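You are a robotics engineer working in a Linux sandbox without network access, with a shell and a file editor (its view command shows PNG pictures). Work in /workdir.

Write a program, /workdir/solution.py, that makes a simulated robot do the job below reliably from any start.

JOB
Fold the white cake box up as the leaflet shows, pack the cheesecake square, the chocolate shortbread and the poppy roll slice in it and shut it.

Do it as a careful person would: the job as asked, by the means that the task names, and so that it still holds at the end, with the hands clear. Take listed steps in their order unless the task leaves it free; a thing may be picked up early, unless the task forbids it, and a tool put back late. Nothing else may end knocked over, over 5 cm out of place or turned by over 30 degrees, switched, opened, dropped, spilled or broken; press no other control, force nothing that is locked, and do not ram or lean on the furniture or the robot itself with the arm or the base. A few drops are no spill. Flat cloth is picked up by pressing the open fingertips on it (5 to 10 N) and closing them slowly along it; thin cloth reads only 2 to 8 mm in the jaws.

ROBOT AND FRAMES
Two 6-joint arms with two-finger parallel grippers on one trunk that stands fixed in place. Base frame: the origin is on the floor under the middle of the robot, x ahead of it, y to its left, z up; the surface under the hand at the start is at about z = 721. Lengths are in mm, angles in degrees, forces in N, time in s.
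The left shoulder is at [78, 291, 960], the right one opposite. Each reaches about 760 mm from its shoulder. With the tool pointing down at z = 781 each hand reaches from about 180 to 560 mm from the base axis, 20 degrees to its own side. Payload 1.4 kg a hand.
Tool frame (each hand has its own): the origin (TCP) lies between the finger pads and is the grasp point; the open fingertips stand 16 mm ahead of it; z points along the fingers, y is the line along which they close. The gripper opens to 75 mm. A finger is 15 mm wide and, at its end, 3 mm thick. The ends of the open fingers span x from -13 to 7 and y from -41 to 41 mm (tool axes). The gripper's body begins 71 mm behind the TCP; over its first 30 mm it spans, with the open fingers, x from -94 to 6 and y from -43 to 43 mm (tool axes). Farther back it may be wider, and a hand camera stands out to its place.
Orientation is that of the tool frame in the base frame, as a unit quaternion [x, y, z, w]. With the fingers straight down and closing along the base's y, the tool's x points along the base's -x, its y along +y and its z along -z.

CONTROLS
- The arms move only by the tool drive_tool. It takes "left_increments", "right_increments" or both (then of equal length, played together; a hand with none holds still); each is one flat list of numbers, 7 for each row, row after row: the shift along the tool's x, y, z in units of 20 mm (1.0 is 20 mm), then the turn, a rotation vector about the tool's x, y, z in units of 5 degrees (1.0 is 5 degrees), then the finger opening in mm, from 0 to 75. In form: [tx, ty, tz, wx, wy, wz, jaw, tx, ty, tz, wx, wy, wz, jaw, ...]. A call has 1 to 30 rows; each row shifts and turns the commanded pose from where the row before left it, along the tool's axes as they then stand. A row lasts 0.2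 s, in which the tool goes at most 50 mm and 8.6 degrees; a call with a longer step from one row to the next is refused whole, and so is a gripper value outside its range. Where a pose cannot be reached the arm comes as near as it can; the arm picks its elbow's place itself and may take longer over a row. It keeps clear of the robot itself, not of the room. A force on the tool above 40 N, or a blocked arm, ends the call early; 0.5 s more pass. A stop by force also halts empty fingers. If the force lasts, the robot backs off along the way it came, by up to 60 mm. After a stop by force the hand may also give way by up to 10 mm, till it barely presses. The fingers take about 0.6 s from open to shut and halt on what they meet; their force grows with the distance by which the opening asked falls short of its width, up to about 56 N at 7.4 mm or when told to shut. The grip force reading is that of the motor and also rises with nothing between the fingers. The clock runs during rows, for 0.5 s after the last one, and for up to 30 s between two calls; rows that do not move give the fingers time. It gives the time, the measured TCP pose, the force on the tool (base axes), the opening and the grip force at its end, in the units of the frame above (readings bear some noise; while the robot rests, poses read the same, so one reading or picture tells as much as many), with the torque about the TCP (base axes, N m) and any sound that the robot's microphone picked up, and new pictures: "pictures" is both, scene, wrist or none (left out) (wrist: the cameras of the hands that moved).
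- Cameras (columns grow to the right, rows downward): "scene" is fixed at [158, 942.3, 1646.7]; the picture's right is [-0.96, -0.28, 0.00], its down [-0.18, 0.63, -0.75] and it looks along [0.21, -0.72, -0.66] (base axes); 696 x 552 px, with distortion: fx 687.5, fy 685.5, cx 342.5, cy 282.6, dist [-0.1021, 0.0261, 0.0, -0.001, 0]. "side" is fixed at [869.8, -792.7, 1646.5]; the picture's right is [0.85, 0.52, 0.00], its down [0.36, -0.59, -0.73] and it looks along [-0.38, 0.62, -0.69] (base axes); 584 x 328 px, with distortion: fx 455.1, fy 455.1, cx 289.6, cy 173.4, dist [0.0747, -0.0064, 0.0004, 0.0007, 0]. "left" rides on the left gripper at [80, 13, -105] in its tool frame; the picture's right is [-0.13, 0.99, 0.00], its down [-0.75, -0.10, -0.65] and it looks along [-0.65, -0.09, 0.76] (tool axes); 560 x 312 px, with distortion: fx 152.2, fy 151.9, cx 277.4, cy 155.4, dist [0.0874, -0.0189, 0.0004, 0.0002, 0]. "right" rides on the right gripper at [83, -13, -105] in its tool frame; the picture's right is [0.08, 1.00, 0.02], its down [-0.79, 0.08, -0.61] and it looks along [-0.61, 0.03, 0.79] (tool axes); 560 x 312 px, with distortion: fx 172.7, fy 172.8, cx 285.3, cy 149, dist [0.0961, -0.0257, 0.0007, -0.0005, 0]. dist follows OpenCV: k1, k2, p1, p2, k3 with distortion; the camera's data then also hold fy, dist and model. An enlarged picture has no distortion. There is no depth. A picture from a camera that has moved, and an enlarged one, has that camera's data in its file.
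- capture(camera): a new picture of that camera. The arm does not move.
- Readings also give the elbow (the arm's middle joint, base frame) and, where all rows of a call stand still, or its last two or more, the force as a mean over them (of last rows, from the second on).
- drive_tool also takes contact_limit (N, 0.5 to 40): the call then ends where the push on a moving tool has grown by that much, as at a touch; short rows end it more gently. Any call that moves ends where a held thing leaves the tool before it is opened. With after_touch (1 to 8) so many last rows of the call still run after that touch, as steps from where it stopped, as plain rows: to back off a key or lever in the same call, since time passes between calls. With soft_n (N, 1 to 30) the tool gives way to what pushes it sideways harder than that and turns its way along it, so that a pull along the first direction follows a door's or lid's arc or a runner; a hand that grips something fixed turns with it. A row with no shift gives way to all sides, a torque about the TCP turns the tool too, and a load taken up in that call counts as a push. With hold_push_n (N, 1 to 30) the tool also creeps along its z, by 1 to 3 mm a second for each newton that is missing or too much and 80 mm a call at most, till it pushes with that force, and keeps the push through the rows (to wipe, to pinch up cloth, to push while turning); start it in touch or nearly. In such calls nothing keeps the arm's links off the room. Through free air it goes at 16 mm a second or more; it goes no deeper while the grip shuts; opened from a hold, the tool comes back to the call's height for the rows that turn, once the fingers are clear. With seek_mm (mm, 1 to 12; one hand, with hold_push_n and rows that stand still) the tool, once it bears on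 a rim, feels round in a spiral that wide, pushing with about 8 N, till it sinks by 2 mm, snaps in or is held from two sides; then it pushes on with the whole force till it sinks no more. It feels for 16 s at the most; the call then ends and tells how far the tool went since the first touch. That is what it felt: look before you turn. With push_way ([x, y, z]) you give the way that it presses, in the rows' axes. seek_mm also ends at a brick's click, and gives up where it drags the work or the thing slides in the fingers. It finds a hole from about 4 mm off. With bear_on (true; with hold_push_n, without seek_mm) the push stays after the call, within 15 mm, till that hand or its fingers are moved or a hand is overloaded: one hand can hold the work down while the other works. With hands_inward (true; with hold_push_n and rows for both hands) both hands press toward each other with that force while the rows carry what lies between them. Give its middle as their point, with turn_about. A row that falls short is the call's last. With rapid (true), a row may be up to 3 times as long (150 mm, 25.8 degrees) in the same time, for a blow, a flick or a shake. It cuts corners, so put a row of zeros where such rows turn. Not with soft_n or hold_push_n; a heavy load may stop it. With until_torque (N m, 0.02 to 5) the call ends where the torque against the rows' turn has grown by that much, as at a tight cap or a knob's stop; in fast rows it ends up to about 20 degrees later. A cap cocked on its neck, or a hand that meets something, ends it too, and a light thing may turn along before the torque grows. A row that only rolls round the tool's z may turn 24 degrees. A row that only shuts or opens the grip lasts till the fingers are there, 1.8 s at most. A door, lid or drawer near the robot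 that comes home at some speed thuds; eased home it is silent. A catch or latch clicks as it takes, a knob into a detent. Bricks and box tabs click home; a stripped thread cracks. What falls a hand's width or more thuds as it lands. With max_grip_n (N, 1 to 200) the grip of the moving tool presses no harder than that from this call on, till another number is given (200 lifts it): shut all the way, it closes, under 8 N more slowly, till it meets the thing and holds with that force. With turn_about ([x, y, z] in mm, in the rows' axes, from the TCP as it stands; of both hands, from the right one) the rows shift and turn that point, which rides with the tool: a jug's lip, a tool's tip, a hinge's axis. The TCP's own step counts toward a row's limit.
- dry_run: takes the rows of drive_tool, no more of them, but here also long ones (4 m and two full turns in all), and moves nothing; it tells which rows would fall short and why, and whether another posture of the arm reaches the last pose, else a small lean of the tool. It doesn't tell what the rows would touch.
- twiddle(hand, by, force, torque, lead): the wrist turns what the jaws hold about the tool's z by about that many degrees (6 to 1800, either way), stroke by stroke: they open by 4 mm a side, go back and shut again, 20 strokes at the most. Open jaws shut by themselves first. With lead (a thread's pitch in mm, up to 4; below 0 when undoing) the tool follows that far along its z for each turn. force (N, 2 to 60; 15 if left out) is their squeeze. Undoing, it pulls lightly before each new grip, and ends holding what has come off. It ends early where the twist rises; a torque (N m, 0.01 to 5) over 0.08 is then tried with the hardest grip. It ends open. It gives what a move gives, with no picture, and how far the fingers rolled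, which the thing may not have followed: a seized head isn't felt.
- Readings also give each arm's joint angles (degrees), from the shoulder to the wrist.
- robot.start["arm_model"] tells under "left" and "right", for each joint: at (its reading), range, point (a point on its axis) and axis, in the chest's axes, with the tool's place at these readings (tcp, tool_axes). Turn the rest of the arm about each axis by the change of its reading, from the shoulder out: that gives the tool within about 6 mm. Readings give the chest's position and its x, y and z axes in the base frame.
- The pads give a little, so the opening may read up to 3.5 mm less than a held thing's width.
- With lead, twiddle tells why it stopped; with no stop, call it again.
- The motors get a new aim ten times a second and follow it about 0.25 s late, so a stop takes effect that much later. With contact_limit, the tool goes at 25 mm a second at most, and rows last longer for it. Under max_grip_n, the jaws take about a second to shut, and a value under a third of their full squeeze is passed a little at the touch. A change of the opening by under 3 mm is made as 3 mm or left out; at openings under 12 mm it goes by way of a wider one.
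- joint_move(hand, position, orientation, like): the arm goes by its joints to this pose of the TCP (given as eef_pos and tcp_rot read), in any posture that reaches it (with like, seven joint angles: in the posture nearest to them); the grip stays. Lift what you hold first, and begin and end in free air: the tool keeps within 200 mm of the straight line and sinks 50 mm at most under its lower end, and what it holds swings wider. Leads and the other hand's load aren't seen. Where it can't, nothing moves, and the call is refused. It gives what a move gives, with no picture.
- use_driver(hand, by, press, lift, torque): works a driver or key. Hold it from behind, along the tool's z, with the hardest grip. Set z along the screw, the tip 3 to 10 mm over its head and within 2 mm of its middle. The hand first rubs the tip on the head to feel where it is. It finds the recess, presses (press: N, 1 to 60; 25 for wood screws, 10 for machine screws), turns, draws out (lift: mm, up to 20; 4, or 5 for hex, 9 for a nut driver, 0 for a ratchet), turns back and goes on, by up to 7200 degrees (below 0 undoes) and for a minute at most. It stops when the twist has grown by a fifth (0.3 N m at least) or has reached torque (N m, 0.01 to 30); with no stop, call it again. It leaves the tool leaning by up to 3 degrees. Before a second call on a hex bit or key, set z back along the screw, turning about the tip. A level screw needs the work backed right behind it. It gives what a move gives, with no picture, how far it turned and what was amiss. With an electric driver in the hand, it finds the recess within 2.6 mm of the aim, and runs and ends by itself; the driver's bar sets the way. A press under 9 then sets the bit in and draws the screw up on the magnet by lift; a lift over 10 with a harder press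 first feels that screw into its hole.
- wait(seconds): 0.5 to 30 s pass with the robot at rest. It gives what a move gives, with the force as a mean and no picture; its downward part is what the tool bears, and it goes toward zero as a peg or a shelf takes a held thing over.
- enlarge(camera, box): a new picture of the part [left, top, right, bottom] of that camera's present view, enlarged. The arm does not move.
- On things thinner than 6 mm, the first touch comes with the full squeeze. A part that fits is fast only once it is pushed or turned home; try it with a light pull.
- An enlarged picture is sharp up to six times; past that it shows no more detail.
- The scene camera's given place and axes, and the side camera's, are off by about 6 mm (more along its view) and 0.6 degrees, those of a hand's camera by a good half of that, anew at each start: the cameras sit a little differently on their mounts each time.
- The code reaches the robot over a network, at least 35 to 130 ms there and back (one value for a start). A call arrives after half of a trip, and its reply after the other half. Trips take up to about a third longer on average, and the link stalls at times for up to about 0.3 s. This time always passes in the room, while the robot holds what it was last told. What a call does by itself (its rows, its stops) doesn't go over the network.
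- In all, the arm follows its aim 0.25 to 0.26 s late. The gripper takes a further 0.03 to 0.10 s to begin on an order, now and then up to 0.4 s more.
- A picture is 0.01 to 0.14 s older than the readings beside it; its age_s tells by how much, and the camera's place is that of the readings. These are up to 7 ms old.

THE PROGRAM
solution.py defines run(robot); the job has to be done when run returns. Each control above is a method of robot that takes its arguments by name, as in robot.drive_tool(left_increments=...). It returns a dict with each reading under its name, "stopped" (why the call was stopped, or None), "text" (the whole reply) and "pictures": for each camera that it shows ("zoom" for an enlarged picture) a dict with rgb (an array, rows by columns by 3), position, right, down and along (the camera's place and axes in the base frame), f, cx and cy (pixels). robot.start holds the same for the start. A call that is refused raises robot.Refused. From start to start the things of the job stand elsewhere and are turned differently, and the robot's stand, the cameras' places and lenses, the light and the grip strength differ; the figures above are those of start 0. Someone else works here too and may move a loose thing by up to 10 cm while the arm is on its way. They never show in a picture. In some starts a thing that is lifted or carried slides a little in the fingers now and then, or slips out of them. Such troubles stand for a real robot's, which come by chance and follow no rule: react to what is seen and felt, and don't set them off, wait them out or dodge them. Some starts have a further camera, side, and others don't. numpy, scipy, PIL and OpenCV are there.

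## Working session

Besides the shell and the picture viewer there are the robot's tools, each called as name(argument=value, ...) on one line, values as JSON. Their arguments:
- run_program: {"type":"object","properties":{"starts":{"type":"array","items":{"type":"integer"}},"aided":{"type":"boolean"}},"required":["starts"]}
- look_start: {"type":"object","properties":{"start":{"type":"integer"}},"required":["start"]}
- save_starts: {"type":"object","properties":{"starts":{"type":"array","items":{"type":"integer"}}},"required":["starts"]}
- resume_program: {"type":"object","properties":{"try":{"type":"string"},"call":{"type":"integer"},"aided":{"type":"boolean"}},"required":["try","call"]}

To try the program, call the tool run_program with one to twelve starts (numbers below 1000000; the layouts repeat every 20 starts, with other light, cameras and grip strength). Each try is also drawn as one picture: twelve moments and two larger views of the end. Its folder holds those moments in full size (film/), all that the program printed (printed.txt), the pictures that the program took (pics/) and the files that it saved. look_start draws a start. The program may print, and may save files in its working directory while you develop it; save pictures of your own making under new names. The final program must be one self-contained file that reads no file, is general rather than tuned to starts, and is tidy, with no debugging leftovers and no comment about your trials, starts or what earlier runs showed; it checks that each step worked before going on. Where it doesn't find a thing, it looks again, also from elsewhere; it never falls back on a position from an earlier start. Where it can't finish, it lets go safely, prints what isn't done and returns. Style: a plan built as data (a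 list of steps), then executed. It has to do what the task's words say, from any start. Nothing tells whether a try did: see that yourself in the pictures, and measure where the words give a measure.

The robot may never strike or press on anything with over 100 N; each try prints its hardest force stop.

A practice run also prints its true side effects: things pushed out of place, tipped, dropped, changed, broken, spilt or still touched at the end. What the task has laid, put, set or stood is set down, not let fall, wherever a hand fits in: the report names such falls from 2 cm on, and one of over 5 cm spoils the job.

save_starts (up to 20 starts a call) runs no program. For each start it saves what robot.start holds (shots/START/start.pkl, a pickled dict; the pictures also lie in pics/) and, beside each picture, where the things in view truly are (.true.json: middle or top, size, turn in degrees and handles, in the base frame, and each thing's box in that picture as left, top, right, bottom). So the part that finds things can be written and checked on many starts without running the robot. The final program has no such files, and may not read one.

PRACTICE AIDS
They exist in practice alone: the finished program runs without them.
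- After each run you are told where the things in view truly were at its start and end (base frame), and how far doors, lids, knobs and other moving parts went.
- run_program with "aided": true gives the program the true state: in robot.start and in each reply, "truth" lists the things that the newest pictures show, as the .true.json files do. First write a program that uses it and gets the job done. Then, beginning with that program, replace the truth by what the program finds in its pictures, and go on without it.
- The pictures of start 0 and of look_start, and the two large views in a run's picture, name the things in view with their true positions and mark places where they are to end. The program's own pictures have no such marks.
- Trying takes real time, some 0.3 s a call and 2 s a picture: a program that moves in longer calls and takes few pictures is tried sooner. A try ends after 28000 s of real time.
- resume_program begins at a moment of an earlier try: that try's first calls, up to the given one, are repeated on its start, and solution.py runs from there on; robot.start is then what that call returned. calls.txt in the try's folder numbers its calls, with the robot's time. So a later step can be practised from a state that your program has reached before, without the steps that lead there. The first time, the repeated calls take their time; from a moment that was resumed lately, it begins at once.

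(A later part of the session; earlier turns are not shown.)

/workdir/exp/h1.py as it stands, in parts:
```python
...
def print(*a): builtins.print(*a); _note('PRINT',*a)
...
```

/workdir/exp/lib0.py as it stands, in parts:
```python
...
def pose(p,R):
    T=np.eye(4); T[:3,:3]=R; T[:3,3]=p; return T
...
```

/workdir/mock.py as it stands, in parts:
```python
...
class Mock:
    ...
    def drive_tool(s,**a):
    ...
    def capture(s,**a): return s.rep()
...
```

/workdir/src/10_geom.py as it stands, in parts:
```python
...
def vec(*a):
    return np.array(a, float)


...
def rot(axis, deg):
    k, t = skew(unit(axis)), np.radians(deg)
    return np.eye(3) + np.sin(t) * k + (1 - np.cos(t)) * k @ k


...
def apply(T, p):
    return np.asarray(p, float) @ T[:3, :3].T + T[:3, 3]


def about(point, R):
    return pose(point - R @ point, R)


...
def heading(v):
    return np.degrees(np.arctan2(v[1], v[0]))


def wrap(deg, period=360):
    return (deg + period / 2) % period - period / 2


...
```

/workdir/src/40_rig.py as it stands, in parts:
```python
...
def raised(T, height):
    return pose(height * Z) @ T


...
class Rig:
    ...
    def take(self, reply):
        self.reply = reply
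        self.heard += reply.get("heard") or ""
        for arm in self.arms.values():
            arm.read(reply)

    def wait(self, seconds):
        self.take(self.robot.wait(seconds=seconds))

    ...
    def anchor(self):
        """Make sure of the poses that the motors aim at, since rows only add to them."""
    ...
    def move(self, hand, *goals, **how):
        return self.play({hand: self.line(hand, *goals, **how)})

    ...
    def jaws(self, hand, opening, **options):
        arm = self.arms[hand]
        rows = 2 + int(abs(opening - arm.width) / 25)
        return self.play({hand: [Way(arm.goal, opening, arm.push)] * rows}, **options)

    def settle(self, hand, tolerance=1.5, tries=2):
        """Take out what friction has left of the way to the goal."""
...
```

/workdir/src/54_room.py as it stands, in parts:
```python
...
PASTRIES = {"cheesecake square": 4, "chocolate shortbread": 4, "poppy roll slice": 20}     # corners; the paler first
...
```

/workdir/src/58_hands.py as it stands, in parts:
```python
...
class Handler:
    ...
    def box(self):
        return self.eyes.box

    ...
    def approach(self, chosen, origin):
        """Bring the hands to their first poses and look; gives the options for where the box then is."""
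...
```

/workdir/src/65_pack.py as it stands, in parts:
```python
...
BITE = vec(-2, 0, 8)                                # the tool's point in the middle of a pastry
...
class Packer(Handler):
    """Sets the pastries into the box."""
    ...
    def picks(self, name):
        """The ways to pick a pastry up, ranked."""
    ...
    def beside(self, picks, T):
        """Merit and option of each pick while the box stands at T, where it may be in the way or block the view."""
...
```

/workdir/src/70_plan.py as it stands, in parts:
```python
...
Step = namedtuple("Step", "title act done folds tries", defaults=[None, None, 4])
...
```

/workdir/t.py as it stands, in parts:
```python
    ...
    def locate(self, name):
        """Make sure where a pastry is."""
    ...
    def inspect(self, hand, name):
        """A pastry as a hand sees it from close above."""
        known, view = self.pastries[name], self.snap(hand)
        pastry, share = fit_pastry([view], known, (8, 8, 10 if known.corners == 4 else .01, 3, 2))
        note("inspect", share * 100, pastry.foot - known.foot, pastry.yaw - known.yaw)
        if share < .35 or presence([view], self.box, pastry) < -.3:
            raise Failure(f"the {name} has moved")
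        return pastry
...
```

```bash
cd /workdir; echo; sed -n '/def transfer/,$p' old/src_074/65_pack.py | head -42; ls exp; cat exp/fall.py
```

```text
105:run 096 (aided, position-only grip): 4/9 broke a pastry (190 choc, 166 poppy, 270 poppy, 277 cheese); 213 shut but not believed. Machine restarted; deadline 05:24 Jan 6

    def transfer(self, name, pick, down, foot, place):
        """Take a pastry gently from where the hand now sees it, and let go of it at a pose.

        That pose moves with what the pastry is set on, whose own pose place() gives."""
        rig, eyes, hand, arm = self.rig, self.eyes, pick.hand, self.rig.arms[pick.hand]
        planned, seen = pick.poses[1], eyes.inspect(hand, name)
        centre = apply(planned, BITE)
        askew = wrap(seen.yaw - heading(planned[:3, 1]), 90) if sided(seen) else 0
        if np.linalg.norm((seen.foot - centre)[:2]) > 14 or abs(askew) > 14:
            raise Failure(f"the {name} has moved")
        T = pose((seen.foot - centre) * [1, 1, 0]) @ about(centre, rot(Z, askew)) @ planned
        lifted = max((raised(blend(T, down, s), CARRY) for s in np.arange(0, .4, .06)), key=lambda U: min(arm.spare([U]), 5))
        way_up, before = [raised(T, 15), raised(T, 42), lifted], place()

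        def squeeze():
            rig.play({hand: [Way(arm.goal, 0)] * 8}, slips=0, max_grip_n=SOFT_GRIP)
            arm.jaw = max(0, np.clip(seen.width - SQUASH, arm.width - SQUASH + 2, arm.width - 2))

        def holding():
            if arm.grip < 1.2:
                squeeze()
            return abs(arm.width - seen.width) < 15

        def bring(*poses, **pace):
            if not holding():
                raise Failure(f"the {name} is not in the fingers")
            rig.play({hand: rig.line(hand, *poses, **pace)}, slips=0)

        for goal in (raised(T, 28), T):
            rig.move(hand, goal, step=10)
            rig.settle(hand)
        squeeze()
        self.fallen.add(name)
        try:
            bring(*way_up, raised(down, CARRY), step=18, swing=4)
            eyes.watch_box()
            if (apart(before, place()) > vec(20, 6)).any():
                raise Failure("the box has moved")
            down, foot = place() @ inv(before) @ down, apply(place() @ inv(before), foot)
            bring(raised(down, CARRY), step=8)
            rig.settle(hand, 2.5)
            bring(raised(down, 12), down, step=8)
dbg.py
dent.py
e1.py
e10.py
e2.py
e3.py
e4.py
e5.py
e6.py
e7.py
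e8.py
e9.py
f1.py
f2.py
f3.py
f4.py
f5.py
f6.py
f7.py
f8.py
f9.py
fall.py
g1.py
grip.py
h1.py
lib0.py
nop.py
p1.py
phys.py
refall.py
vis0.py
x1.py
import numpy as np
from scipy.spatial.transform import Rotation
def run(robot):
    R=Rotation.from_quat(robot.start['left_tcp_rot']).as_matrix()
    def go(dz,jaw,n,dx=0,dy=0,**k):
        r=robot.drive_tool(left_increments=[*map(float,R.T@[dx,dy,dz]/n/20),0,0,0,jaw]*n,**k)
        p=[(t['centre'],t['tilt']) for t in r.get('truth') or [] if 'poppy' in t['name']]
        print(dz,jaw,'->',r['left_width'],r['left_grasp_force'],r['left_eef_pos'][2],p,(r['stopped'] or '')[:50])
    exec(SEQ)
```

```bash
cd /workdir && cat src/40_rig.py | sed -n 1,125p; for n in 270 277; do echo == $n; grep -E "inspect|^pack|che\[|cho\[|pop\[|PRINT" runs/096_start$n/log.txt | cut -c1-110; done
```

```text
# ---------------------------------------------------------------- moving

ARM_GAP = 18.                                       # least room between the two arms


def gap(a, b):
    """Least distance between two sets of balls."""
    (p, r), (q, s) = a, b
    p, q = p.reshape(-1, 3), q.reshape(-1, 3)
    return (cdist(p, q) - np.resize(r, len(p))[:, None] - np.resize(s, len(q))).min()


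def raised(T, height):
    return pose(height * Z) @ T


def backed(T, distance):
    return T @ pose(-distance * Z)


class Rig:
    """Moves the two arms by true poses."""

    def __init__(self, robot):
        self.robot = robot
        self.reply = robot.start
        self.arms = {h: Arm(robot.start, h) for h in HANDS}
        self.heard = ""
        self.room = Room(721.)
        self.clutter = cKDTree(np.zeros((1, 3)))
        self.random = np.random.default_rng(0)
        self.chosen, self.shunned = [], []          # postures in use, and those that have led to a mishap

    def other(self, hand):
        return HANDS[hand == "left"]

    def take(self, reply):
        self.reply = reply
        self.heard += reply.get("heard") or ""
        for arm in self.arms.values():
            arm.read(reply)

    def wait(self, seconds):
        self.take(self.robot.wait(seconds=seconds))

    def rows(self, paths):
        """The drive rows of {hand: [Way, ...]}, and the entry that each row belongs to."""
        rows, entries = {h: [] for h in paths}, []
        for i in range(max(map(len, paths.values()), default=0)):
            aims = {h: self.arms[h].aim(p[min(i, len(p) - 1)]) for h, p in paths.items()}
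            n = 1 + int(max(max(apart(self.arms[h].command, T) / vec(45, 8)) for h, T in aims.items()))
            entries += [i] * n
            for h, T in aims.items():
                arm = self.arms[h]
                stops = [blend(arm.command, T, k / n) for k in range(n + 1)]
                for A, B in zip(stops, stops[1:]):
                    step = inv(A) @ B
                    rows[h].append([*step[:3, 3] / 20, *np.degrees(rotvec(step[:3, :3])) / 5, arm.jaw])
                arm.command = T
        return rows, entries

    def play(self, paths, slips=3, **options):
        """Drive the hands along their ways; the card may slip in the fingers so many times.

        A pose that an arm can all but reach counts as reached."""
        resting = {h: [Way(arm.goal, arm.jaw, arm.push)] for h, arm in self.arms.items()}
        rows, entries = self.rows(paths)
        for i in range(0, len(entries), 30):
            try:
                self.take(self.robot.drive_tool(**options, **{
                    h + "_increments": [float(x) for r in rows[h][i:i + 30] for x in r] for h in rows}))
            except self.robot.Refused as refusal:
                self.anchor()
                raise Failure(refusal) from None
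            trace(self, paths)
            why = self.reply["stopped"] or " ".join(f"{k}: {v}" for k, v in self.reply.items() if "out of reach" in k)
            if why:
                self.anchor()
                row, lack = re.search(r"row (\d+)", why), re.search(r"short by (\S+) mm and (\S+) deg", why)
                near = bool(lack) and max(map(float, lack.groups())) < 9
                if not (near or slips and "held thing" in why):
                    raise Failure(why)
                k = entries[min(i + (int(row[1]) if row else 30), len(entries)) - 1]
                rest = {**resting, **{h: p[min(k, len(p) - 1) + (near and h in why):] for h, p in paths.items()}}
                return self.play({h: p for h, p in rest.items() if p}, slips - (not near))

    def anchor(self):
        """Make sure of the poses that the motors aim at, since rows only add to them."""
        for hand, arm in self.arms.items():
            for shift in ([0, 0, 0], [10, 0, 10], [25, 15 * arm.side, 25]):
                T = pose(shift) @ arm.reading
                try:
                    self.take(self.robot.joint_move(hand=hand, position=T[:3, 3].tolist(),
                                                    orientation=Rotation.from_matrix(T[:3, :3]).as_quat().tolist()))
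                    break
                except self.robot.Refused:
                    T = arm.reading
            arm.restart(T)

    def line(self, hand, *goals, jaw=None, push=FREE, step=20., swing=5., after=None):
        """Rows along straight lines through the goals; the push changes gradually."""
        arm = self.arms[hand]
        at, opening, now = after or Way(arm.goal, arm.jaw, arm.push)
        poses, rows = [], []
        for goal in goals:
            n = 1 + int(max(apart(at, goal) / vec(step, swing)))
            poses += [blend(at, goal, (k + 1) / n) for k in range(n)]
            at = goal
        while poses or np.linalg.norm(push - now) > 1e-6:
            now = push + (now - push) * max(0, 1 - 3 / (np.linalg.norm((push - now)[:3]) + 1e-9))
            rows.append(Way(poses.pop(0) if poses else at, opening if jaw is None else jaw, now))
        return rows

    def move(self, hand, *goals, **how):
        return self.play({hand: self.line(hand, *goals, **how)})

    def follow(self, hand, *knots, step=8., swing=4.):
        """Go through some ways, with pose and opening changing together."""
        arm = self.arms[hand]
        rows = []
        for a, b in zip((Way(arm.goal, arm.jaw, arm.push), *knots), knots):
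            n = 1 + int(max(*apart(a.pose, b.pose) / vec(step, swing), abs(b.jaw - a.jaw) / 14))
            rows += [Way(blend(a.pose, b.pose, s), a.jaw + s * (b.jaw - a.jaw), a.push + s * (b.push - a.push))
                     for s in np.arange(1, n + 1) / n]
        self.play({hand: rows})
== 270
pack left (50, 90) 36 (35, -35) 90
inspect 97.1 [2.1 4.9 0. ] -0.5 47.9
    #633 l[216 -6 7] e[-0 -1 -0] w44.7 g4 che[2 -8 -2]t3  
    #634 l[39 -34 91] e[1 1 -4] w44.7 g4 che[5 -2 -8]t11  
    #638 l[40 -34 92] e[2 1 -3] w44.7 g4 che[6 -2 -8]t11  
    #639 l[33 -33 92] e[-5 2 -3] w44.7 g4 che[6 -1 -9]t12  
    #640 l[38 -36 96] e[-0 -1 1] w44.7 g4 che[5 -2 -9]t11  
    #641 l[38 -35 35] e[0 -0 -2] w44.7 g4 che[5 -1 -9]t11 chee[40,-34,34]  
    #642 l[44 -38 10] e[6 -3 3] w44.8 g5 che[7 -2 -6]t0 box[345,166,718]y-5t0 chee[46,-37,12]  
    #643 l[44 -38 10] e[6 -3 3] w60.8 che[7 -2 -6]t0  
pack left (36, 180) 12 (-35, -35) 90
inspect 91.7 [-5.9  2.   0. ] -0.6 46.7
    #665 l[188 -210 8] e[3 -1 2] w41.9 g5 cho[-1 -0 -4]t1  {'stopped': 'stopped in row 7 (left hand): the held
    #668 l[187 -210 8] e[1 -1 1] w41.9 g5 cho[-1 0 -4]t1 r[-51 -513 188] e[0 -0 -1] w44.8  
    #669 l[-35 -35 92] e[0 -0 -1] w41.9 g4 cho[-5 0 -6]t26  
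    #673 l[-35 -35 91] e[0 0 -2] w41.9 g4 cho[-5 0 -7]t26  
    #674 l[-36 -34 35] e[-1 1 -0] w41.9 g4 cho[-5 1 -6]t26 choc[-39,-33,37]  
    #675 l[-34 -36 10] e[1 -1 5] w41.9 g4 cho[-3 0 -5]t2 choc[-35,-34,13]  
    #676 l[-35 -36 8] e[1 -1 3] w58.0 cho[-4 0 -4]t0 choc[-36,-34,12]  
pack left (36, 126) 36 (0, 31) 0
inspect 87.5 [-2.9 -0.1  0. ] -0.0 48.2
    #698 l[122 -342 4] e[-1 0 -3] w45.6 g2 pop[3 -3 -1]t3  {'stopped': 'stopped in row 7 (left hand): the held
    #701 l[122 -342 5] e[-1 1 -1] w44.0 g2 pop[3 -2 -1]t3 r[-47 -512 188] e[-0 -0 -1] w44.8  
    #702 l[-3 28 92] e[-3 -0 -3] w44.0 g2 pop[-1 -2 -3]t2  
    #706 l[-3 29 94] e[-3 1 -2] w44.0 g2 pop[-2 -3 -2]t2  
    #707 l[-0 29 94] e[-0 1 -1] w44.0 g2 pop[-1 -2 -3]t2  
    #708 l[-1 29 38] e[-1 1 1] w44.0 g1 pop[-1 -2 -3]t2 popp[-1,29,43]  
PRINT Trouble on trying to pack the poppy roll slice: the poppy roll slice is not in the fingers
pack left (0, 90) 0 (0, 31) 0
inspect 93.8 [-0.7  1.3  0. ] -0.0 45.2
    #728 l[-5 35 32] e[-0 1 1] w59.6 pop[-1 -2 -28]t0  
    #729 l[-4 35 3] e[1 1 0] w59.6 pop[-2 -1 1]t0  
    #730 l[-5 36 1] e[-1 2 -2] w42.1 g1 pop[-2 1 3]t0 popp[-5,35,12]  {'stopped': 'stopped in row 7 (left hand
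    #733 l[-7 36 2] e[-3 2 -1] w41.3 g1 pop[-1 -0 2]t1 r[-50 -512 188] e[-0 -0 -1] w44.8 popp[-6,34,12]  
    #734 l[-6 35 2] e[-2 1 -1] w37.2 g4 pop[-2 0 2]t0  {'stopped': 'stopped in row 2 (left hand): the held thi
    #737 l[-5 35 2] e[-1 1 -1] w37.2 g5 pop[-2 1 2]t0 r[-50 -512 189] e[-0 -0 -1] w44.8 popp[-5,34,12]  
    #738 l[-3 35 89] e[-3 2 -2] w37.2 g5 pop[-0 0 2]t1 popp=0  
    #742 l[-2 35 89] e[-2 2 -2] w37.2 g6 pop[-0 1 2]t1  
    #743 l[-1 33 92] e[-1 -0 -0] w37.2 g5 pop[-1 -0 1]t0  
    #744 l[0 33 35] e[0 0 1] w37.2 g5 pop[-1 -0 2]t0 popp[0,31,45]  
    #745 l[-0 33 5] e[-0 -0 1] w37.2 g5 pop[-1 1 2]t0 popp[-1,32,15]  
    #746 l[-0 33 5] e[-0 -0 1] w56.1 pop[-2 1 -1]t0 popp[-1,32,12]  
PRINT The box is folded, packed and shut.
== 277
pack left (48, 180) 36 (35, -35) 90
inspect 100.0 [-1.   0.9  0. ] -1.5 48.4
    #724 l[266 62 6] e[-1 -0 -1] w42.2 g4 che[1 0 -0]t0  {'stopped': 'stopped in row 7 (left hand): the held t
    #727 l[266 62 6] e[-1 -0 -1] w44.5 g3 che[0 -1 -0]t0 r[-128 -456 188] e[-1 1 -2] w45.0  
    #728 l[262 64 41] e[224 99 -55] w44.5 g2 che[1 0 -2]t1  {'stopped': 'stopped in row 4 (left hand): the hel
    #731 l[262 64 41] e[0 0 0] w40.0 g5 che[1 0 -3]t1  
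    #732 l[264 63 8] e[-3 0 0] w40.0 g5 che[0 -0 -2]t0  
PRINT Trouble on trying to pack the cheesecake square: stopped in row 4 (left hand): the held thing left the t
    #733 l[269 61 11] e[2 -1 4] w58.0 che[-4 1 -5]t0  
pack left (44, 180) 36 (35, -35) 90
inspect 100.0 [-3.3  0.8  0. ] -0.9 45.1
    #753 l[266 63 8] e[1 0 0] w44.7 g2 che[-1 -1 -2]t0  
    #754 l[261 64 39] e[223 99 -56] w44.3 che[-1 -1 -4]t1  {'stopped': 'stopped in row 4 (left hand): the held
    #757 l[261 64 39] e[0 0 -0] w40.0 g4 che[-1 -1 -3]t1  
    #758 l[263 64 9] e[-2 2 2] w40.0 g4 che[-1 -1 -3]t0  
PRINT Trouble on trying to pack the cheesecake square: stopped in row 4 (left hand): the held thing left the t
    #759 l[263 64 9] e[-2 2 2] w58.1 che[-1 -1 -3]t0  
pack left (42, 180) 36 (35, -35) 90
inspect 93.8 [-3.8  0.5  0. ] 0.2 45.3
    #779 l[262 62 5] e[-1 -1 -2] w44.5 g1 che[1 -0 1]t0  
    #780 l[262 62 5] e[-1 -1 -2] w40.7 g5 che[1 0 1]t0  
    #781 l[262 62 5] e[224 97 -90] w40.2 g4 che[1 -0 0]t0  {'stopped': 'stopped in row 1 (left hand): the held
    #784 l[260 63 5] e[-3 0 -2] w40.2 g4 che[0 -1 1]t0  
PRINT Trouble on trying to pack the cheesecake square: stopped in row 1 (left hand): the held thing left the t
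    #785 l[260 63 5] e[-3 0 -2] w58.2 che[0 -1 1]t0  
pack left (40, 180) 36 (35, -35) 90
inspect 95.8 [-4.2 -0.   0. ] 0.2 45.3
    #804 l[261 62 7] e[0 -1 0] w44.2 g1 che[-0 -1 -2]t0  
    #805 l[262 62 8] e[1 -1 1] w40.0 g5 che[0 -1 -2]t0  
    #806 l[36 -33 90] e[-2 2 -5] w40.0 g5 che[-2 -1 -5]t5  
    #810 l[36 -33 89] e[-2 2 -6] w40.0 g4 che[-2 0 -4]t5  
    #811 l[37 -34 96] e[-1 1 1] w40.0 g4 che[-1 -1 -5]t4  
    #812 l[37 -34 37] e[-1 1 -1] w40.0 g4 che[-1 -1 -3]t4 chee[34,-34,41]  
    #813 l[38 -35 9] e[-0 0 2] w39.9 g4 che[-0 -1 -4]t2 chee[36,-35,13]  
    #814 l[37 -34 7] e[-1 1 -0] w59.0 che[1 -1 -2]t0  
pack left (36, 180) 16 (-35, -35) 90
inspect 79.2 [6.7 0.8 0. ] -3.3 52.0
    #836 l[251 153 7] e[1 -0 0] w49.5 g2 cho[5 0 -4]t0  {'stopped': 'stopped in row 7 (left hand): the held th
    #839 l[251 153 7] e[1 -0 0] w47.3 g4 cho[4 0 -5]t0 r[-128 -457 187] e[0 0 0] w45.0  
    #840 l[-36 -32 90] e[-1 3 -4] w47.3 g4 cho[2 -0 -8]t21  
    #844 l[-37 -33 92] e[-2 2 -2] w47.3 g4 cho[1 -0 -8]t21  
    #845 l[-35 -35 93] e[-0 -0 -0] w47.3 g4 cho[2 1 -8]t21  
    #846 l[-36 -34 34] e[-2 1 -1] w47.3 g4 cho[2 -1 -7]t21 choc[-33,-34,35]  
    #847 l[-34 -36 9] e[1 -1 4] w47.5 g4 cho[4 -1 -6]t0 choc[-29,-37,11]  
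pack right (32, 180) 32 (0, 31) 0
inspect 100.0 [-3.3 -1.3  0. ] -0.0 52.1
    #871 r[256 -227 4] e[-0 -1 -2] w47.5 g3 pop[1 2 -2]t0  {'stopped': 'stopped in row 7 (right hand): the hel
    #874 l[-83 222 189] e[1 -0 -0] w63.3 r[255 -226 5] e[-1 -0 -2] w47.3 g4 pop[1 1 -3]t0  
    #875 r[1 32 95] e[1 -1 0] w47.3 g3 pop[-1 1 -4]t1  
    #879 r[3 32 93] e[3 -2 -2] w47.3 g3 pop[-1 1 -5]t1  
    #880 r[-2 33 90] e[-2 -1 -5] w47.3 g3 pop[-1 1 -6]t1  
    #881 r[-1 33 93] e[-1 -1 -2] w47.3 g3 pop[-1 1 -5]t1  
    #882 r[-1 33 37] e[-1 -1 -0] w47.3 g3 pop[-1 1 -5]t1 popp[-3,32,40]  
    #883 r[-1 33 9] e[-1 -0 2] w47.3 g3 pop[-1 1 -4]t1 choc[-29,-36,11] popp[-2,32,12]  
PRINT The box is folded, packed and shut.
```

```bash
cd /workdir && for v in 048 056 058 060 062 064 067 070 089; do echo "== $v"; grep -n -E "SOFT_GRIP|SQUASH|arm\.jaw" old/src_$v/65_pack.py | cut -c1-170; done; cat exp/dent.py; cat exp/grip.py | head -40
```

```text
== 048
6:SOFT_GRIP = 3.5
48:        rig.play({hand: [Way(arm.goal, 0)] * 8}, slips=0, max_grip_n=SOFT_GRIP)
== 056
5:SOFT_GRIP = 3.5                                     # newtons that leave no dent
54:        rig.play({hand: [Way(T, 0)] * 8}, slips=0, max_grip_n=SOFT_GRIP)
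== 058
5:SOFT_GRIP = 3.5                                     # newtons that leave no dent
132:        rig.play({hand: [Way(T, 0)] * 8}, slips=0, max_grip_n=SOFT_GRIP)
== 060
5:SOFT_GRIP = 3.5                                     # newtons that leave no dent
137:        rig.play({hand: [Way(T, 0)] * 8}, slips=0, max_grip_n=SOFT_GRIP)
== 062
5:SOFT_GRIP = 3.5                                     # newtons that leave no dent
137:        rig.play({hand: [Way(T, 0)] * 8}, slips=0, max_grip_n=SOFT_GRIP)
== 064
5:SOFT_GRIP = 3.5                                     # newtons that leave no dent
143:        rig.play({hand: [Way(T, 0)] * 8}, slips=0, max_grip_n=SOFT_GRIP)
== 067
5:SOFT_GRIP = 4.5                                     # newtons that leave no dent
146:        rig.play({hand: [Way(T, 0)] * 8}, slips=0, max_grip_n=SOFT_GRIP)
== 070
5:SOFT_GRIP = 4.                                      # newtons that leave no dent
6:SQUASH = 9.                                         # and the most that the jaws may close on a pastry
181:        rig.play({hand: [Way(T, 0)] * 8}, slips=0, max_grip_n=SOFT_GRIP)
182:        arm.jaw = max(0, np.clip(seen.width - SQUASH, arm.width - SQUASH + 2, arm.width - 2))
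== 089
5:SOFT_GRIP = 4.                                      # newtons that leave no dent
6:SQUASH = 7.                                         # and the most that the jaws may close on a pastry
175:            rig.play({hand: [Way(arm.goal, 0)] * 8}, slips=0, max_grip_n=SOFT_GRIP)
176:            rig.jaws(hand, max(0, np.clip(seen.width - SQUASH, arm.width - SQUASH + 2, arm.width - 1)))
def make_plan(rig, eyes):
    packer=Packer(rig,eyes)
    def squeeze(name,force):
        eyes.locate(name)
        pick=max(packer.beside(packer.picks(name),eyes.box.T),key=by_merit)[1]
        packer.approach([pick],eyes.box.T)
        hand=pick.hand; arm=rig.arms[hand]
        planned, seen = pick.poses[1], eyes.inspect(hand, name)
        centre = apply(planned, BITE)
        askew = wrap(seen.yaw - heading(planned[:3, 1]), 90) if seen.corners == 4 else 0
        T = pose((seen.foot - centre) * [1, 1, 0]) @ about(centre, rot(Z, askew)) @ planned
        for goal in (raised(T, 28), T):
            rig.move(hand, goal, step=10); rig.settle(hand)
        rig.play({hand: [Way(T, 0)] * 8}, slips=0, max_grip_n=force)
        print(name,force,seen.width,arm.width,arm.grip)
        rig.move(hand,raised(T,30),step=8); rig.wait(3); print(arm.width,arm.grip); rig.move(hand,T,step=8)
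        rig.jaws(hand,seen.width+11,max_grip_n=200); rig.move(hand,raised(T,70))
    return [[Step("find the blank", eyes.survey)],[Step("sq "+n,partial(squeeze,n,f),None,None,2) for n,f in zip(PASTRIES,(9,3.5,20))]]
def run(robot):
    b=Bot(robot); P=robot.start['pictures']['scene']
    def shot(tag,c,half):
        R=np.array([P['right'],P['down'],P['along']]); q=R@(c-P['position']); x=q[:2]/q[2]; r2=x@x
        x=x*(1+P['dist'][0]*r2+P['dist'][1]*r2*r2)*P['f']+[P['cx'],P['cy']]; k=half*P['f']/q[2]
        z=robot.enlarge(camera='scene',box=[int(x[0]-k*1.26),int(x[1]-k),int(x[0]+k*1.26),int(x[1]+k)])['pictures']['zoom']
        out.append((tag,b.at('right'),z))
    out=[]
    b.go(left=(pose([300,450,950],frame([0,0,-1],[-1,0,0])),75))
    p=np.array([380,-50,800.]); d=unit(p-P['position']); side=unit(np.cross(d,[0,0,1])); dn=np.cross(d,side)
    if side[0]<0: side=-side
    # y along the line of sight
    z=unit(dn+0.6*side); R=frame(z,np.cross(d,z) if np.cross(d,z)[0]<0 else -np.cross(d,z))
    p=np.array([400,-80,850.])
    b.go(right=(pose(p,R),0)); T=b.at('right')
    shot('y',(T@[-20,0,-80,1])[:3],140); shot('ytip',(T@[-15,0,-20,1])[:3],55)
    for j in (0,75):
        R=frame(z,-d if (-d)@R[:,0]>0 else d)
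        R=frame(z,d)
        b.go(right=(pose(p+[0,0,20],R),j)); b.go(right=(b.cmd['right'],j)); T=b.at('right')
        shot('x',(T@[-20,0,-80,1])[:3],140); shot('xtip',(T@[0,0,-20,1])[:3],55)
    pickle.dump(out,open('d.pkl','wb'))
```

```bash
cd /workdir && for r in runs/09[0234]_start30 runs/08[3456]_start213; do echo == $r; cut -c1-150 $r/printed.txt | head -30; done; sed -n 650,662p runs/096_start190/calls.txt | cut -c1-200
```

```text
== runs/090_start30
[550.6, 151.2, 730.4]
STOP stopped in row 3 (left hand): the held thing left the tool; 
[550.2, 150.8, 729.2] [(57.1, 0.0), (52.9, 0.5), (50.4, 2.0), (46.8, 2.4), (44.0, 5.5)] [([558.0, 149.0, 728.0], -171.0)]
[729.2, 729.2, 726.0]
STOP stopped in row 3 (left hand): the held thing left the tool; 
STOP stopped in row 2 (left hand): the held thing left the tool; 
[551.3, 150.4, 725.9] [(56.8, 0.0), (53.8, 0.0), (49.6, 0.8), (46.8, 2.9), (44.0, 4.7)] [([558.0, 148.0, 728.0], -171.0)]
[725.8, 725.5, 723.1, 722.7, 722.4, 722.4, 722.2, 722.2, 722.1]
[722.3, 722.3, 722.3, 722.5, 722.6, 722.5, 722.9]
[552.8, 150.4, 723.4] [(56.6, 0.0), (53.8, 0.1), (49.3, 1.1), (46.8, 2.1), (44.5, 3.7)] [([559.0, 148.0, 728.0], -171.0)]
== runs/092_start30
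46.2 9.5
42.3 10.7
41.2 5.9
41.2 5.9
41.2 6.3
== runs/093_start30
43.4 2.2
43.1 1.5
43.1 1.1
43.1 1.3
43.1 1.7
== runs/094_start30
[{'name': 'poppy roll slice', 'centre': [434.0, -184.0, 729.0], 'size': [52.0, 52.0, 21.0], 'yaw': 0.0, 'tilt': 3, 'foot_top_z': [717.0, 741.0]}]
2 43.7/3.3 43.7/3.3 43.7/3.4 43.7/3.6 43.7/3.1 43.7/3.0 43.7/3.0 43.7/3.1
3 44.5/2.4 44.5/2.6 44.5/2.8 44.5/2.7 44.5/2.2 44.5/2.6 44.5/2.2 44.5/2.4
4 44.5/2.8 44.5/3.2 44.5/3.1 44.5/2.1 44.5/2.2 44.5/2.7 44.5/2.5 44.5/2.2
2 45.1/2.3 45.1/2.9 45.1/2.0 45.1/1.7 45.1/2.4 45.1/2.0 45.1/2.5 45.1/2.1
3 44.8/1.8 44.8/2.7 44.8/2.6 44.8/2.6 44.8/2.3 44.8/2.7 44.8/2.4 44.8/2.5
4 44.5/2.9 44.5/2.5 44.5/2.7 44.5/2.6 44.5/2.4 44.5/3.0 44.5/2.3 44.5/3.1
lim 47 47.3/0.0! 46.8/0.8 46.8/1.1
lim 45 44.5/2.1! 44.8/2.2 44.8/2.6
lim 47 44.5/2.9! 47.0/1.3 47.0/1.5
lim 45 44.8/2.6! 44.8/2.2 44.8/2.1
free 47 50.1/1.2 46.2/1.4! 46.2/1.1
free 45 47.3/1.1! 44.8/2.5! 44.8/2.8
free 43 46.2/1.5! 42.8/4.3! 42.8/3.8
[{'name': 'poppy roll slice', 'centre': [442.0, -183.0, 729.0], 'size': [52.0, 52.0, 21.0], 'yaw': -2.0, 'tilt': 3, 'foot_top_z': [717.0, 741.0]}]
== runs/083_start213
41.6 8.3 stopped in row 5 (left hand): the held thing left the tool; the commanded pose is now the measured one
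41.6 8.3 None
41.6 8.2 None
== runs/084_start213
0 46.5 -> 45.2 4.9 747.6 [([607.0, 211.0, 731.0], 0)] stopped in row 3 (left hand): the held thing left 
0 46.5 -> 45.2 5.4 748.0 [([607.0, 211.0, 731.0], 0)] 
30 46.5 -> 45.2 5.1 764.3 [([601.0, 212.0, 746.0], 1)] 
30 46.5 -> 45.2 5.6 791.8 [([600.0, 212.0, 774.0], 1)] 
25 46.5 -> 45.2 5.7 816.8 [([601.0, 212.0, 799.0], 1)] 
0 75 -> 74.9 0.0 818.3 [([601.0, 213.0, 731.0], 0)] 
0 75 -> 74.9 0.1 818.3 [([601.0, 213.0, 731.0], 0)] 
== runs/085_start213
95 43.2 -> 45.2 5.6 819.5 [([598.0, 213.0, 801.0], 2)] 
0 43.2 -> 45.2 5.5 819.4 [([598.0, 213.0, 801.0], 2)] 
-85 43.2 -> 45.2 5.7 756.2 [([604.0, 211.0, 740.0], 0)] 
0 75 -> 74.9 0.1 755.5 [([604.0, 211.0, 731.0], 0)] 
60 75 -> 74.9 0.0 797.6 [([604.0, 211.0, 731.0], 0)] 
== runs/086_start213
58 46.5 -> 45.2 5.0 781.4 [([596.0, 213.0, 764.0], 3)] stopped in row 3 (left hand): the held thing left 
50 46.5 -> 45.2 4.9 826.4 [([585.0, 218.0, 808.0], 3)] 
0 46.5 -> 45.2 5.7 840.0 [([384.0, 349.0, 822.0], 3)] 
0 46.5 -> 45.2 5.6 840.4 [([384.0, 349.0, 823.0], 3)] 
0 46.5 -> 45.2 5.4 835.4 [([584.0, 224.0, 818.0], 2)] 
0 75 -> 74.9 0.1 835.9 [([583.0, 224.0, 731.0], 0)] 
0 75 -> 74.9 0.0 835.9 [([583.0, 224.0, 731.0], 0)] 
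650 1027.7 s drive_tool
651 1028.5 s drive_tool
652 1029.7 s drive_tool
653 1030.5 s drive_tool
654 1031.4 s drive_tool
655 1038.5 s drive_tool
656 1039.3 s joint_move
657 1040.1 s joint_move
658 1040.9 s drive_tool
659 1042.2 s drive_tool
660 1043.2 s drive_tool
661 1048.0 s drive_tool
662 1048.1 s capture
```

```bash
cd /workdir && cat mk; sed -n 125,216p src/40_rig.py; cat src/70_plan.py; grep -n max_grip src/*.py | cut -c1-170
```

```text
#!/usr/bin/env python3
"""mk 'CFG dict' [run call]"""
import sys,glob,pickle,base64
s=''.join(open(f).read() for f in sorted(glob.glob('/workdir/src/*.py'))+['/workdir/exp/dbg.py','/workdir/exp/h1.py'])
ck=None
if len(sys.argv)>2: ck=base64.b64encode(pickle.load(open(glob.glob(f'/workdir/runs/{sys.argv[2]}*/d.pkl')[0],'rb'))['cks'][int(sys.argv[3])]).decode()
import os
if os.environ.get("X"): s+=open(f"/workdir/exp/{os.environ[chr(88)]}.py").read()
s+=f"CFG=dict({sys.argv[1] if len(sys.argv)>1 else ''})\nCK={ck!r}\n"; compile(s,'solution.py','exec'); open('/workdir/solution.py','w').write(s)
        self.play({hand: rows})

    def jaws(self, hand, opening, **options):
        arm = self.arms[hand]
        rows = 2 + int(abs(opening - arm.width) / 25)
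        return self.play({hand: [Way(arm.goal, opening, arm.push)] * rows}, **options)

    def settle(self, hand, tolerance=1.5, tries=2):
        """Take out what friction has left of the way to the goal."""
        arm = self.arms[hand]
        for _ in range(tries):
            if np.linalg.norm(apply(arm.pose, TIP) - apply(arm.goal, TIP)) < tolerance:
                break
            e = arm.q_goal + arm.bend(arm.q_goal) - arm.q - arm.bend(arm.q, arm.way)
            matters = np.abs(e) * np.linalg.norm(arm.jacobian(arm.q, TIP)[1][:3], axis=0) > .6
            arm.trim = arm.trim + np.where(matters, e, 0)
            arm.lead = np.where(matters & (e * arm.lead < 0), .6 * np.sign(e), arm.lead)
            self.play({hand: [Way(arm.goal, arm.jaw, arm.push)]})
        arm.trim = np.zeros(6)

    def sweep(self, hand, poses, jaw):
        """The balls of an arm at each of some poses."""
        arm = self.arms[hand]
        return arm.balls(arm.ik(poses)[0], jaw)

    def body(self, hand):
        arm = self.arms[hand]
        return arm.balls(np.array([arm.q, arm.ik(arm.command)[0]]), arm.width)

    def gaps(self, hand, q, jaw):
        """An arm's distance from the other arm, from the robot's body and from all else."""
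        p, r = self.arms[hand].balls(q, jaw)
        free = np.min([p[..., 2] - self.room.table, self.room.from_things(p),
                       self.clutter.query(p, distance_upper_bound=100)[0]], 0)
        return vec(gap((p, r), self.body(self.other(hand))), from_body(self.arms[hand], q, jaw).min(), (free - r).min())

    def route(self, hand, goal):
        """Joint angles along a free way to a pose, or None."""
        arm, here, random = self.arms[hand], self.arms[hand].goal, self.random
        gaps = partial(self.gaps, hand, jaw=max(arm.width, arm.jaw))
        wanted = np.minimum(gaps(arm.ik([here, goal])[0]) - 2, vec(ARM_GAP + 15, 15, 22))
        tries = [[]] + [[raised(T, max(0, top - T[2, 3])) for T in (here, goal)]
                        for top in max(here[2, 3], goal[2, 3]) + vec(0, 30, 60, 100, 150)]
        for k in range(240):
            shift = random.normal(size=3) * (20 + k / 3) + vec(0, arm.side * k / 3, 40)
            via = pose(shift) @ blend(here, goal, random.uniform())
            tries.append([[via], [raised(here, 50), via, raised(goal, 50)],
                          [pose(shift) @ here, pose(shift) @ goal]][k % 3])
        best, shortfall = None, 8
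        for poses in tries:
            knots, spare = arm.ik([here, *poses, goal])
            if shortfall > 0 and (spare[1:-1] > 4).all():
                q = np.vstack([np.linspace(a, b, 2 + int(np.abs((b - a) / np.radians([2, 2, 2, 3, 3, 4])).max()))[1:]
                               for a, b in zip(knots, knots[1:])])
                if (lack := (wanted - gaps(q)).max()) < shortfall:
                    best, shortfall = q, lack
        return best

    def travel(self, hand, goal, jaw=None):
        """Go through free air; the other arm makes room where it has to."""
        arm = self.arms[hand]
        if gap(self.sweep(hand, [goal], 75), self.body(self.other(hand))) < ARM_GAP - 5:
            self.park(self.other(hand))
        q = self.route(hand, goal)
        if q is None and not self.arms[self.other(hand)].push.any():
            self.park(self.other(hand))
            q = self.route(hand, goal)
        if q is None:
            raise Failure(f"the {hand} hand has no free way")
        ways = [Way(T, arm.jaw, FREE) for T in arm.fk(q[1::2])]
        return self.play({hand: ways + [Way(goal, arm.jaw if jaw is None else jaw, FREE)] * 2})

    def park(self, hand):
        arm = self.arms[hand]
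        for x, y, z in ((200, 40, 190), (180, 0, 230), (160, 90, 200)):
            goal = placed(vec(*arm.foot[:2], self.room.table) + [x, arm.side * y, z], downward(180 - 25 * arm.side, -10))
            if max(apart(arm.goal, goal)) < 3:
                return
            q = self.route(hand, goal)
            if q is not None:
                return self.play({hand: [Way(T, arm.jaw, FREE) for T in (*arm.fk(q[1::2]), goal)]})
        raise Failure(f"the {hand} hand cannot get out of the way")

    def retreat(self):
        """Let go of everything and draw the hands back."""
        for hand, arm in self.arms.items():
            T, holding = arm.goal, arm.grip > 2 and arm.width > .6
            with suppress(Failure):
                self.play({hand: [Way(T, arm.width + 18 * holding)] * 3}, max_grip_n=200)
            with suppress(Failure):
                if T[2, 3] < self.room.table + 85:
                    self.move(hand, raised(backed(T, 12), 12), raised(backed(T, 20), 60), step=12)


# ---------------------------------------------------------------- the plan

MISHAPS = Failure, ValueError, LookupError          # the latter two: pictures in which nothing can be fitted

# A step acts till it is done; where there is no test, the act checks itself. It may make some folds.
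Step = namedtuple("Step", "title act done folds tries", defaults=[None, None, 4])


def make_plan(rig, eyes):
    """The job as a list of stages, each a list of steps that build on each other."""
    folder, packer = Folder(rig, eyes), Packer(rig, eyes)

    def bent(name, least):
        return lambda: eyes.box.folds[name] >= least

    def stood(name, angle):
        return [Step(f"prise the {name} off the table", partial(folder.prise, name), bent(name, 24), {name: 30}, 15),
                Step(f"stand the {name} up", partial(folder.stand, name, angle), bent(name, 56), {name: 65}, 6)]

    def squared(name, force, angle):
        def done():
            return name in folder.creased and eyes.box.folds[name] >= rest_after(angle) - 5

        return [*stood(name, 127),
                Step(f"crease the {name} square", partial(folder.overfold, name, force, angle), done, {name: 85}, 6)]

    def ears(end):
        return [Step(f"turn the {name} in", partial(folder.ear, name), bent(name, 83), {name: 80})
                for name in (f"far {end} ear", f"near {end} ear")]

    cleared = Step("take the pastries off the card", packer.put_aside, lambda: not packer.on_card(), None, 6)
    return [[Step("find the blank", eyes.survey)],
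            [cleared, *squared("far side", 14, 150)],
            squared("near side", 14, 150),
            [*ears("front"), Step("roll the front wall over the ears", folder.front, bent("inner wall", 80), CURLED)],
            ears("back"),
            [cleared, Step("raise the back wall and the lid", folder.raise_back, None, {"back wall": 40, "lid": 10}, 5)],
            [*squared("far wing", 22, 160), *squared("near wing", 22, 160), *stood("flap", 122),
             *(Step(f"pack the {name}", partial(packer.pack, name), partial(packer.packed, name), None, 10) for name in PASTRIES)],
            [Step("shut the lid", folder.shut, folder.is_shut, {"back wall": 25, "lid": 25, "flap": 70}, 6)]]


def recover(step, failure, rig, eyes):
    """After a mishap: make room if it was lacking, let go, and take stock, from elsewhere if need be."""
    if isinstance(failure, Crowded):
        with suppress(Failure):
            Packer(rig, eyes).put_aside()
    else:
        rig.shunned += rig.chosen
    rig.retreat()
    if eyes.palettes:
        try:
            eyes.look(step.folds)
        except MISHAPS:
            eyes.look(step.folds, elsewhere=True)


def carry_out(stage, rig, eyes):
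    """Work at the first step that is not done till all are; one that takes long is tried in other postures."""
    tried, passed, rig.shunned = [], [], []
    while step := next((s for s in stage if not (s.done() if s.done else s in passed)), None):
        if tried.count(step) == step.tries:
            raise Failure(f"{step.tries} tries to {step.title} have failed")
        tried.append(step)
        if tried.count(step) > step.tries / 4:
            rig.shunned += rig.chosen
        note("STEP", step.title)
        try:
            eyes.look(step.act())
            passed.append(step)
        except MISHAPS as failure:
            print(f"Trouble on trying to {step.title}: {failure}")
            recover(step, failure, rig, eyes)


def run(robot):
    rig = Rig(robot)
    eyes = Eyes(rig)
    plan = make_plan(rig, eyes)
    try:
        while plan:
            carry_out(plan[0], rig, eyes)
            plan.pop(0)
        print("The box is folded, packed and shut.")
    except MISHAPS as failure:
        left = [step.title for stage in plan for step in stage if not (eyes.box and step.done and step.done())]
        print(f"Stopped, since {failure}. Not done: " + "; ".join(dict.fromkeys(left)))
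    for hand in HANDS:
        with suppress(Failure):
            rig.park(hand)
src/40_rig.py:213:                self.play({hand: [Way(T, arm.width + 18 * holding)] * 3}, max_grip_n=200)
src/60_fold.py:249:                rig.jaws(hand, 0, max_grip_n=9)
src/60_fold.py:252:            rig.play({hand: [astride(8, 22)] * 3}, max_grip_n=200)
```

```bash
cd /workdir && cat > exp/cyc.py <<'E'
def make_plan(rig, eyes):
    packer=Packer(rig,eyes)
    def squeeze(name):
        eyes.locate(name)
        pick=max(packer.beside(packer.picks(name),eyes.box.T),key=by_merit)[1]
        packer.approach([pick],eyes.box.T)
        hand=pick.hand; arm=rig.arms[hand]
        planned, seen = pick.poses[1], eyes.inspect(hand, name)
        centre = apply(planned, BITE)
        askew = wrap(seen.yaw - heading(planned[:3, 1]), 90) if seen.corners == 4 else 0
        T = pose((seen.foot - centre) * [1, 1, 0]) @ about(centre, rot(Z, askew)) @ planned
        for goal in (raised(T, 28), T):
            rig.move(hand, goal, step=10); rig.settle(hand)
        def go(jaws,**k):
            r=rig.robot.drive_tool(**{hand+'_increments':[float(x) for j in jaws for x in (0,0,0,0,0,0,min(75,j))]},**k); t0=rig.reply['time']; rig.take(r)
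            return f"{arm.width:.1f}/{arm.grip:.1f}"+('!' if r['stopped'] else '')
        def tru():
            r=rig.robot.capture(camera=hand); return [(t['size'],t['foot_top_z']) for t in r.get('truth') or [] if t['name']==name]
        W=seen.width
        out=open('cyc.txt','a'); print(name,hand,pick.detail[0],round(W,1),tru(),file=out)
        P={'A2':lambda: go([0]*8,max_grip_n=2),'A3':lambda: go([0]*8,max_grip_n=3),'A4':lambda: go([0]*8,max_grip_n=4),
           'D3':lambda: go([W-7]*4,max_grip_n=3),
           'C':lambda: go([W-4+x for x in (22,15,10,6.4,3.2,0,0)],max_grip_n=200)}
        k=0
        for p,n in SEQ:
            o=[]
            for i in range(n):
                a=P[p](); rig.wait(1.5); o.append(a+f">{arm.width:.1f}/{arm.grip:.1f}")
                go([75]*2); k+=1
                rig.anchor(); arm.jaw=75; rig.move(hand,T@pose(vec(0,5*(-1)**k,0)))
            print('  ',p,*o,file=out)
        print('  ',tru(),file=out); out.close()
        rig.jaws(hand,75,max_grip_n=200); rig.move(hand,raised(T,70))
    return [[Step("find the blank", eyes.survey)],[Step("sq "+n,partial(squeeze,n),None,None,2) for n in PASTRIES]]
SEQ=[('A2',3),('A3',3),('A4',3),('D3',3),('A2',1),('C',5),('A2',1)]
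E
X=cyc ./mk 'calls=1500'
```

```text
(no output)
```

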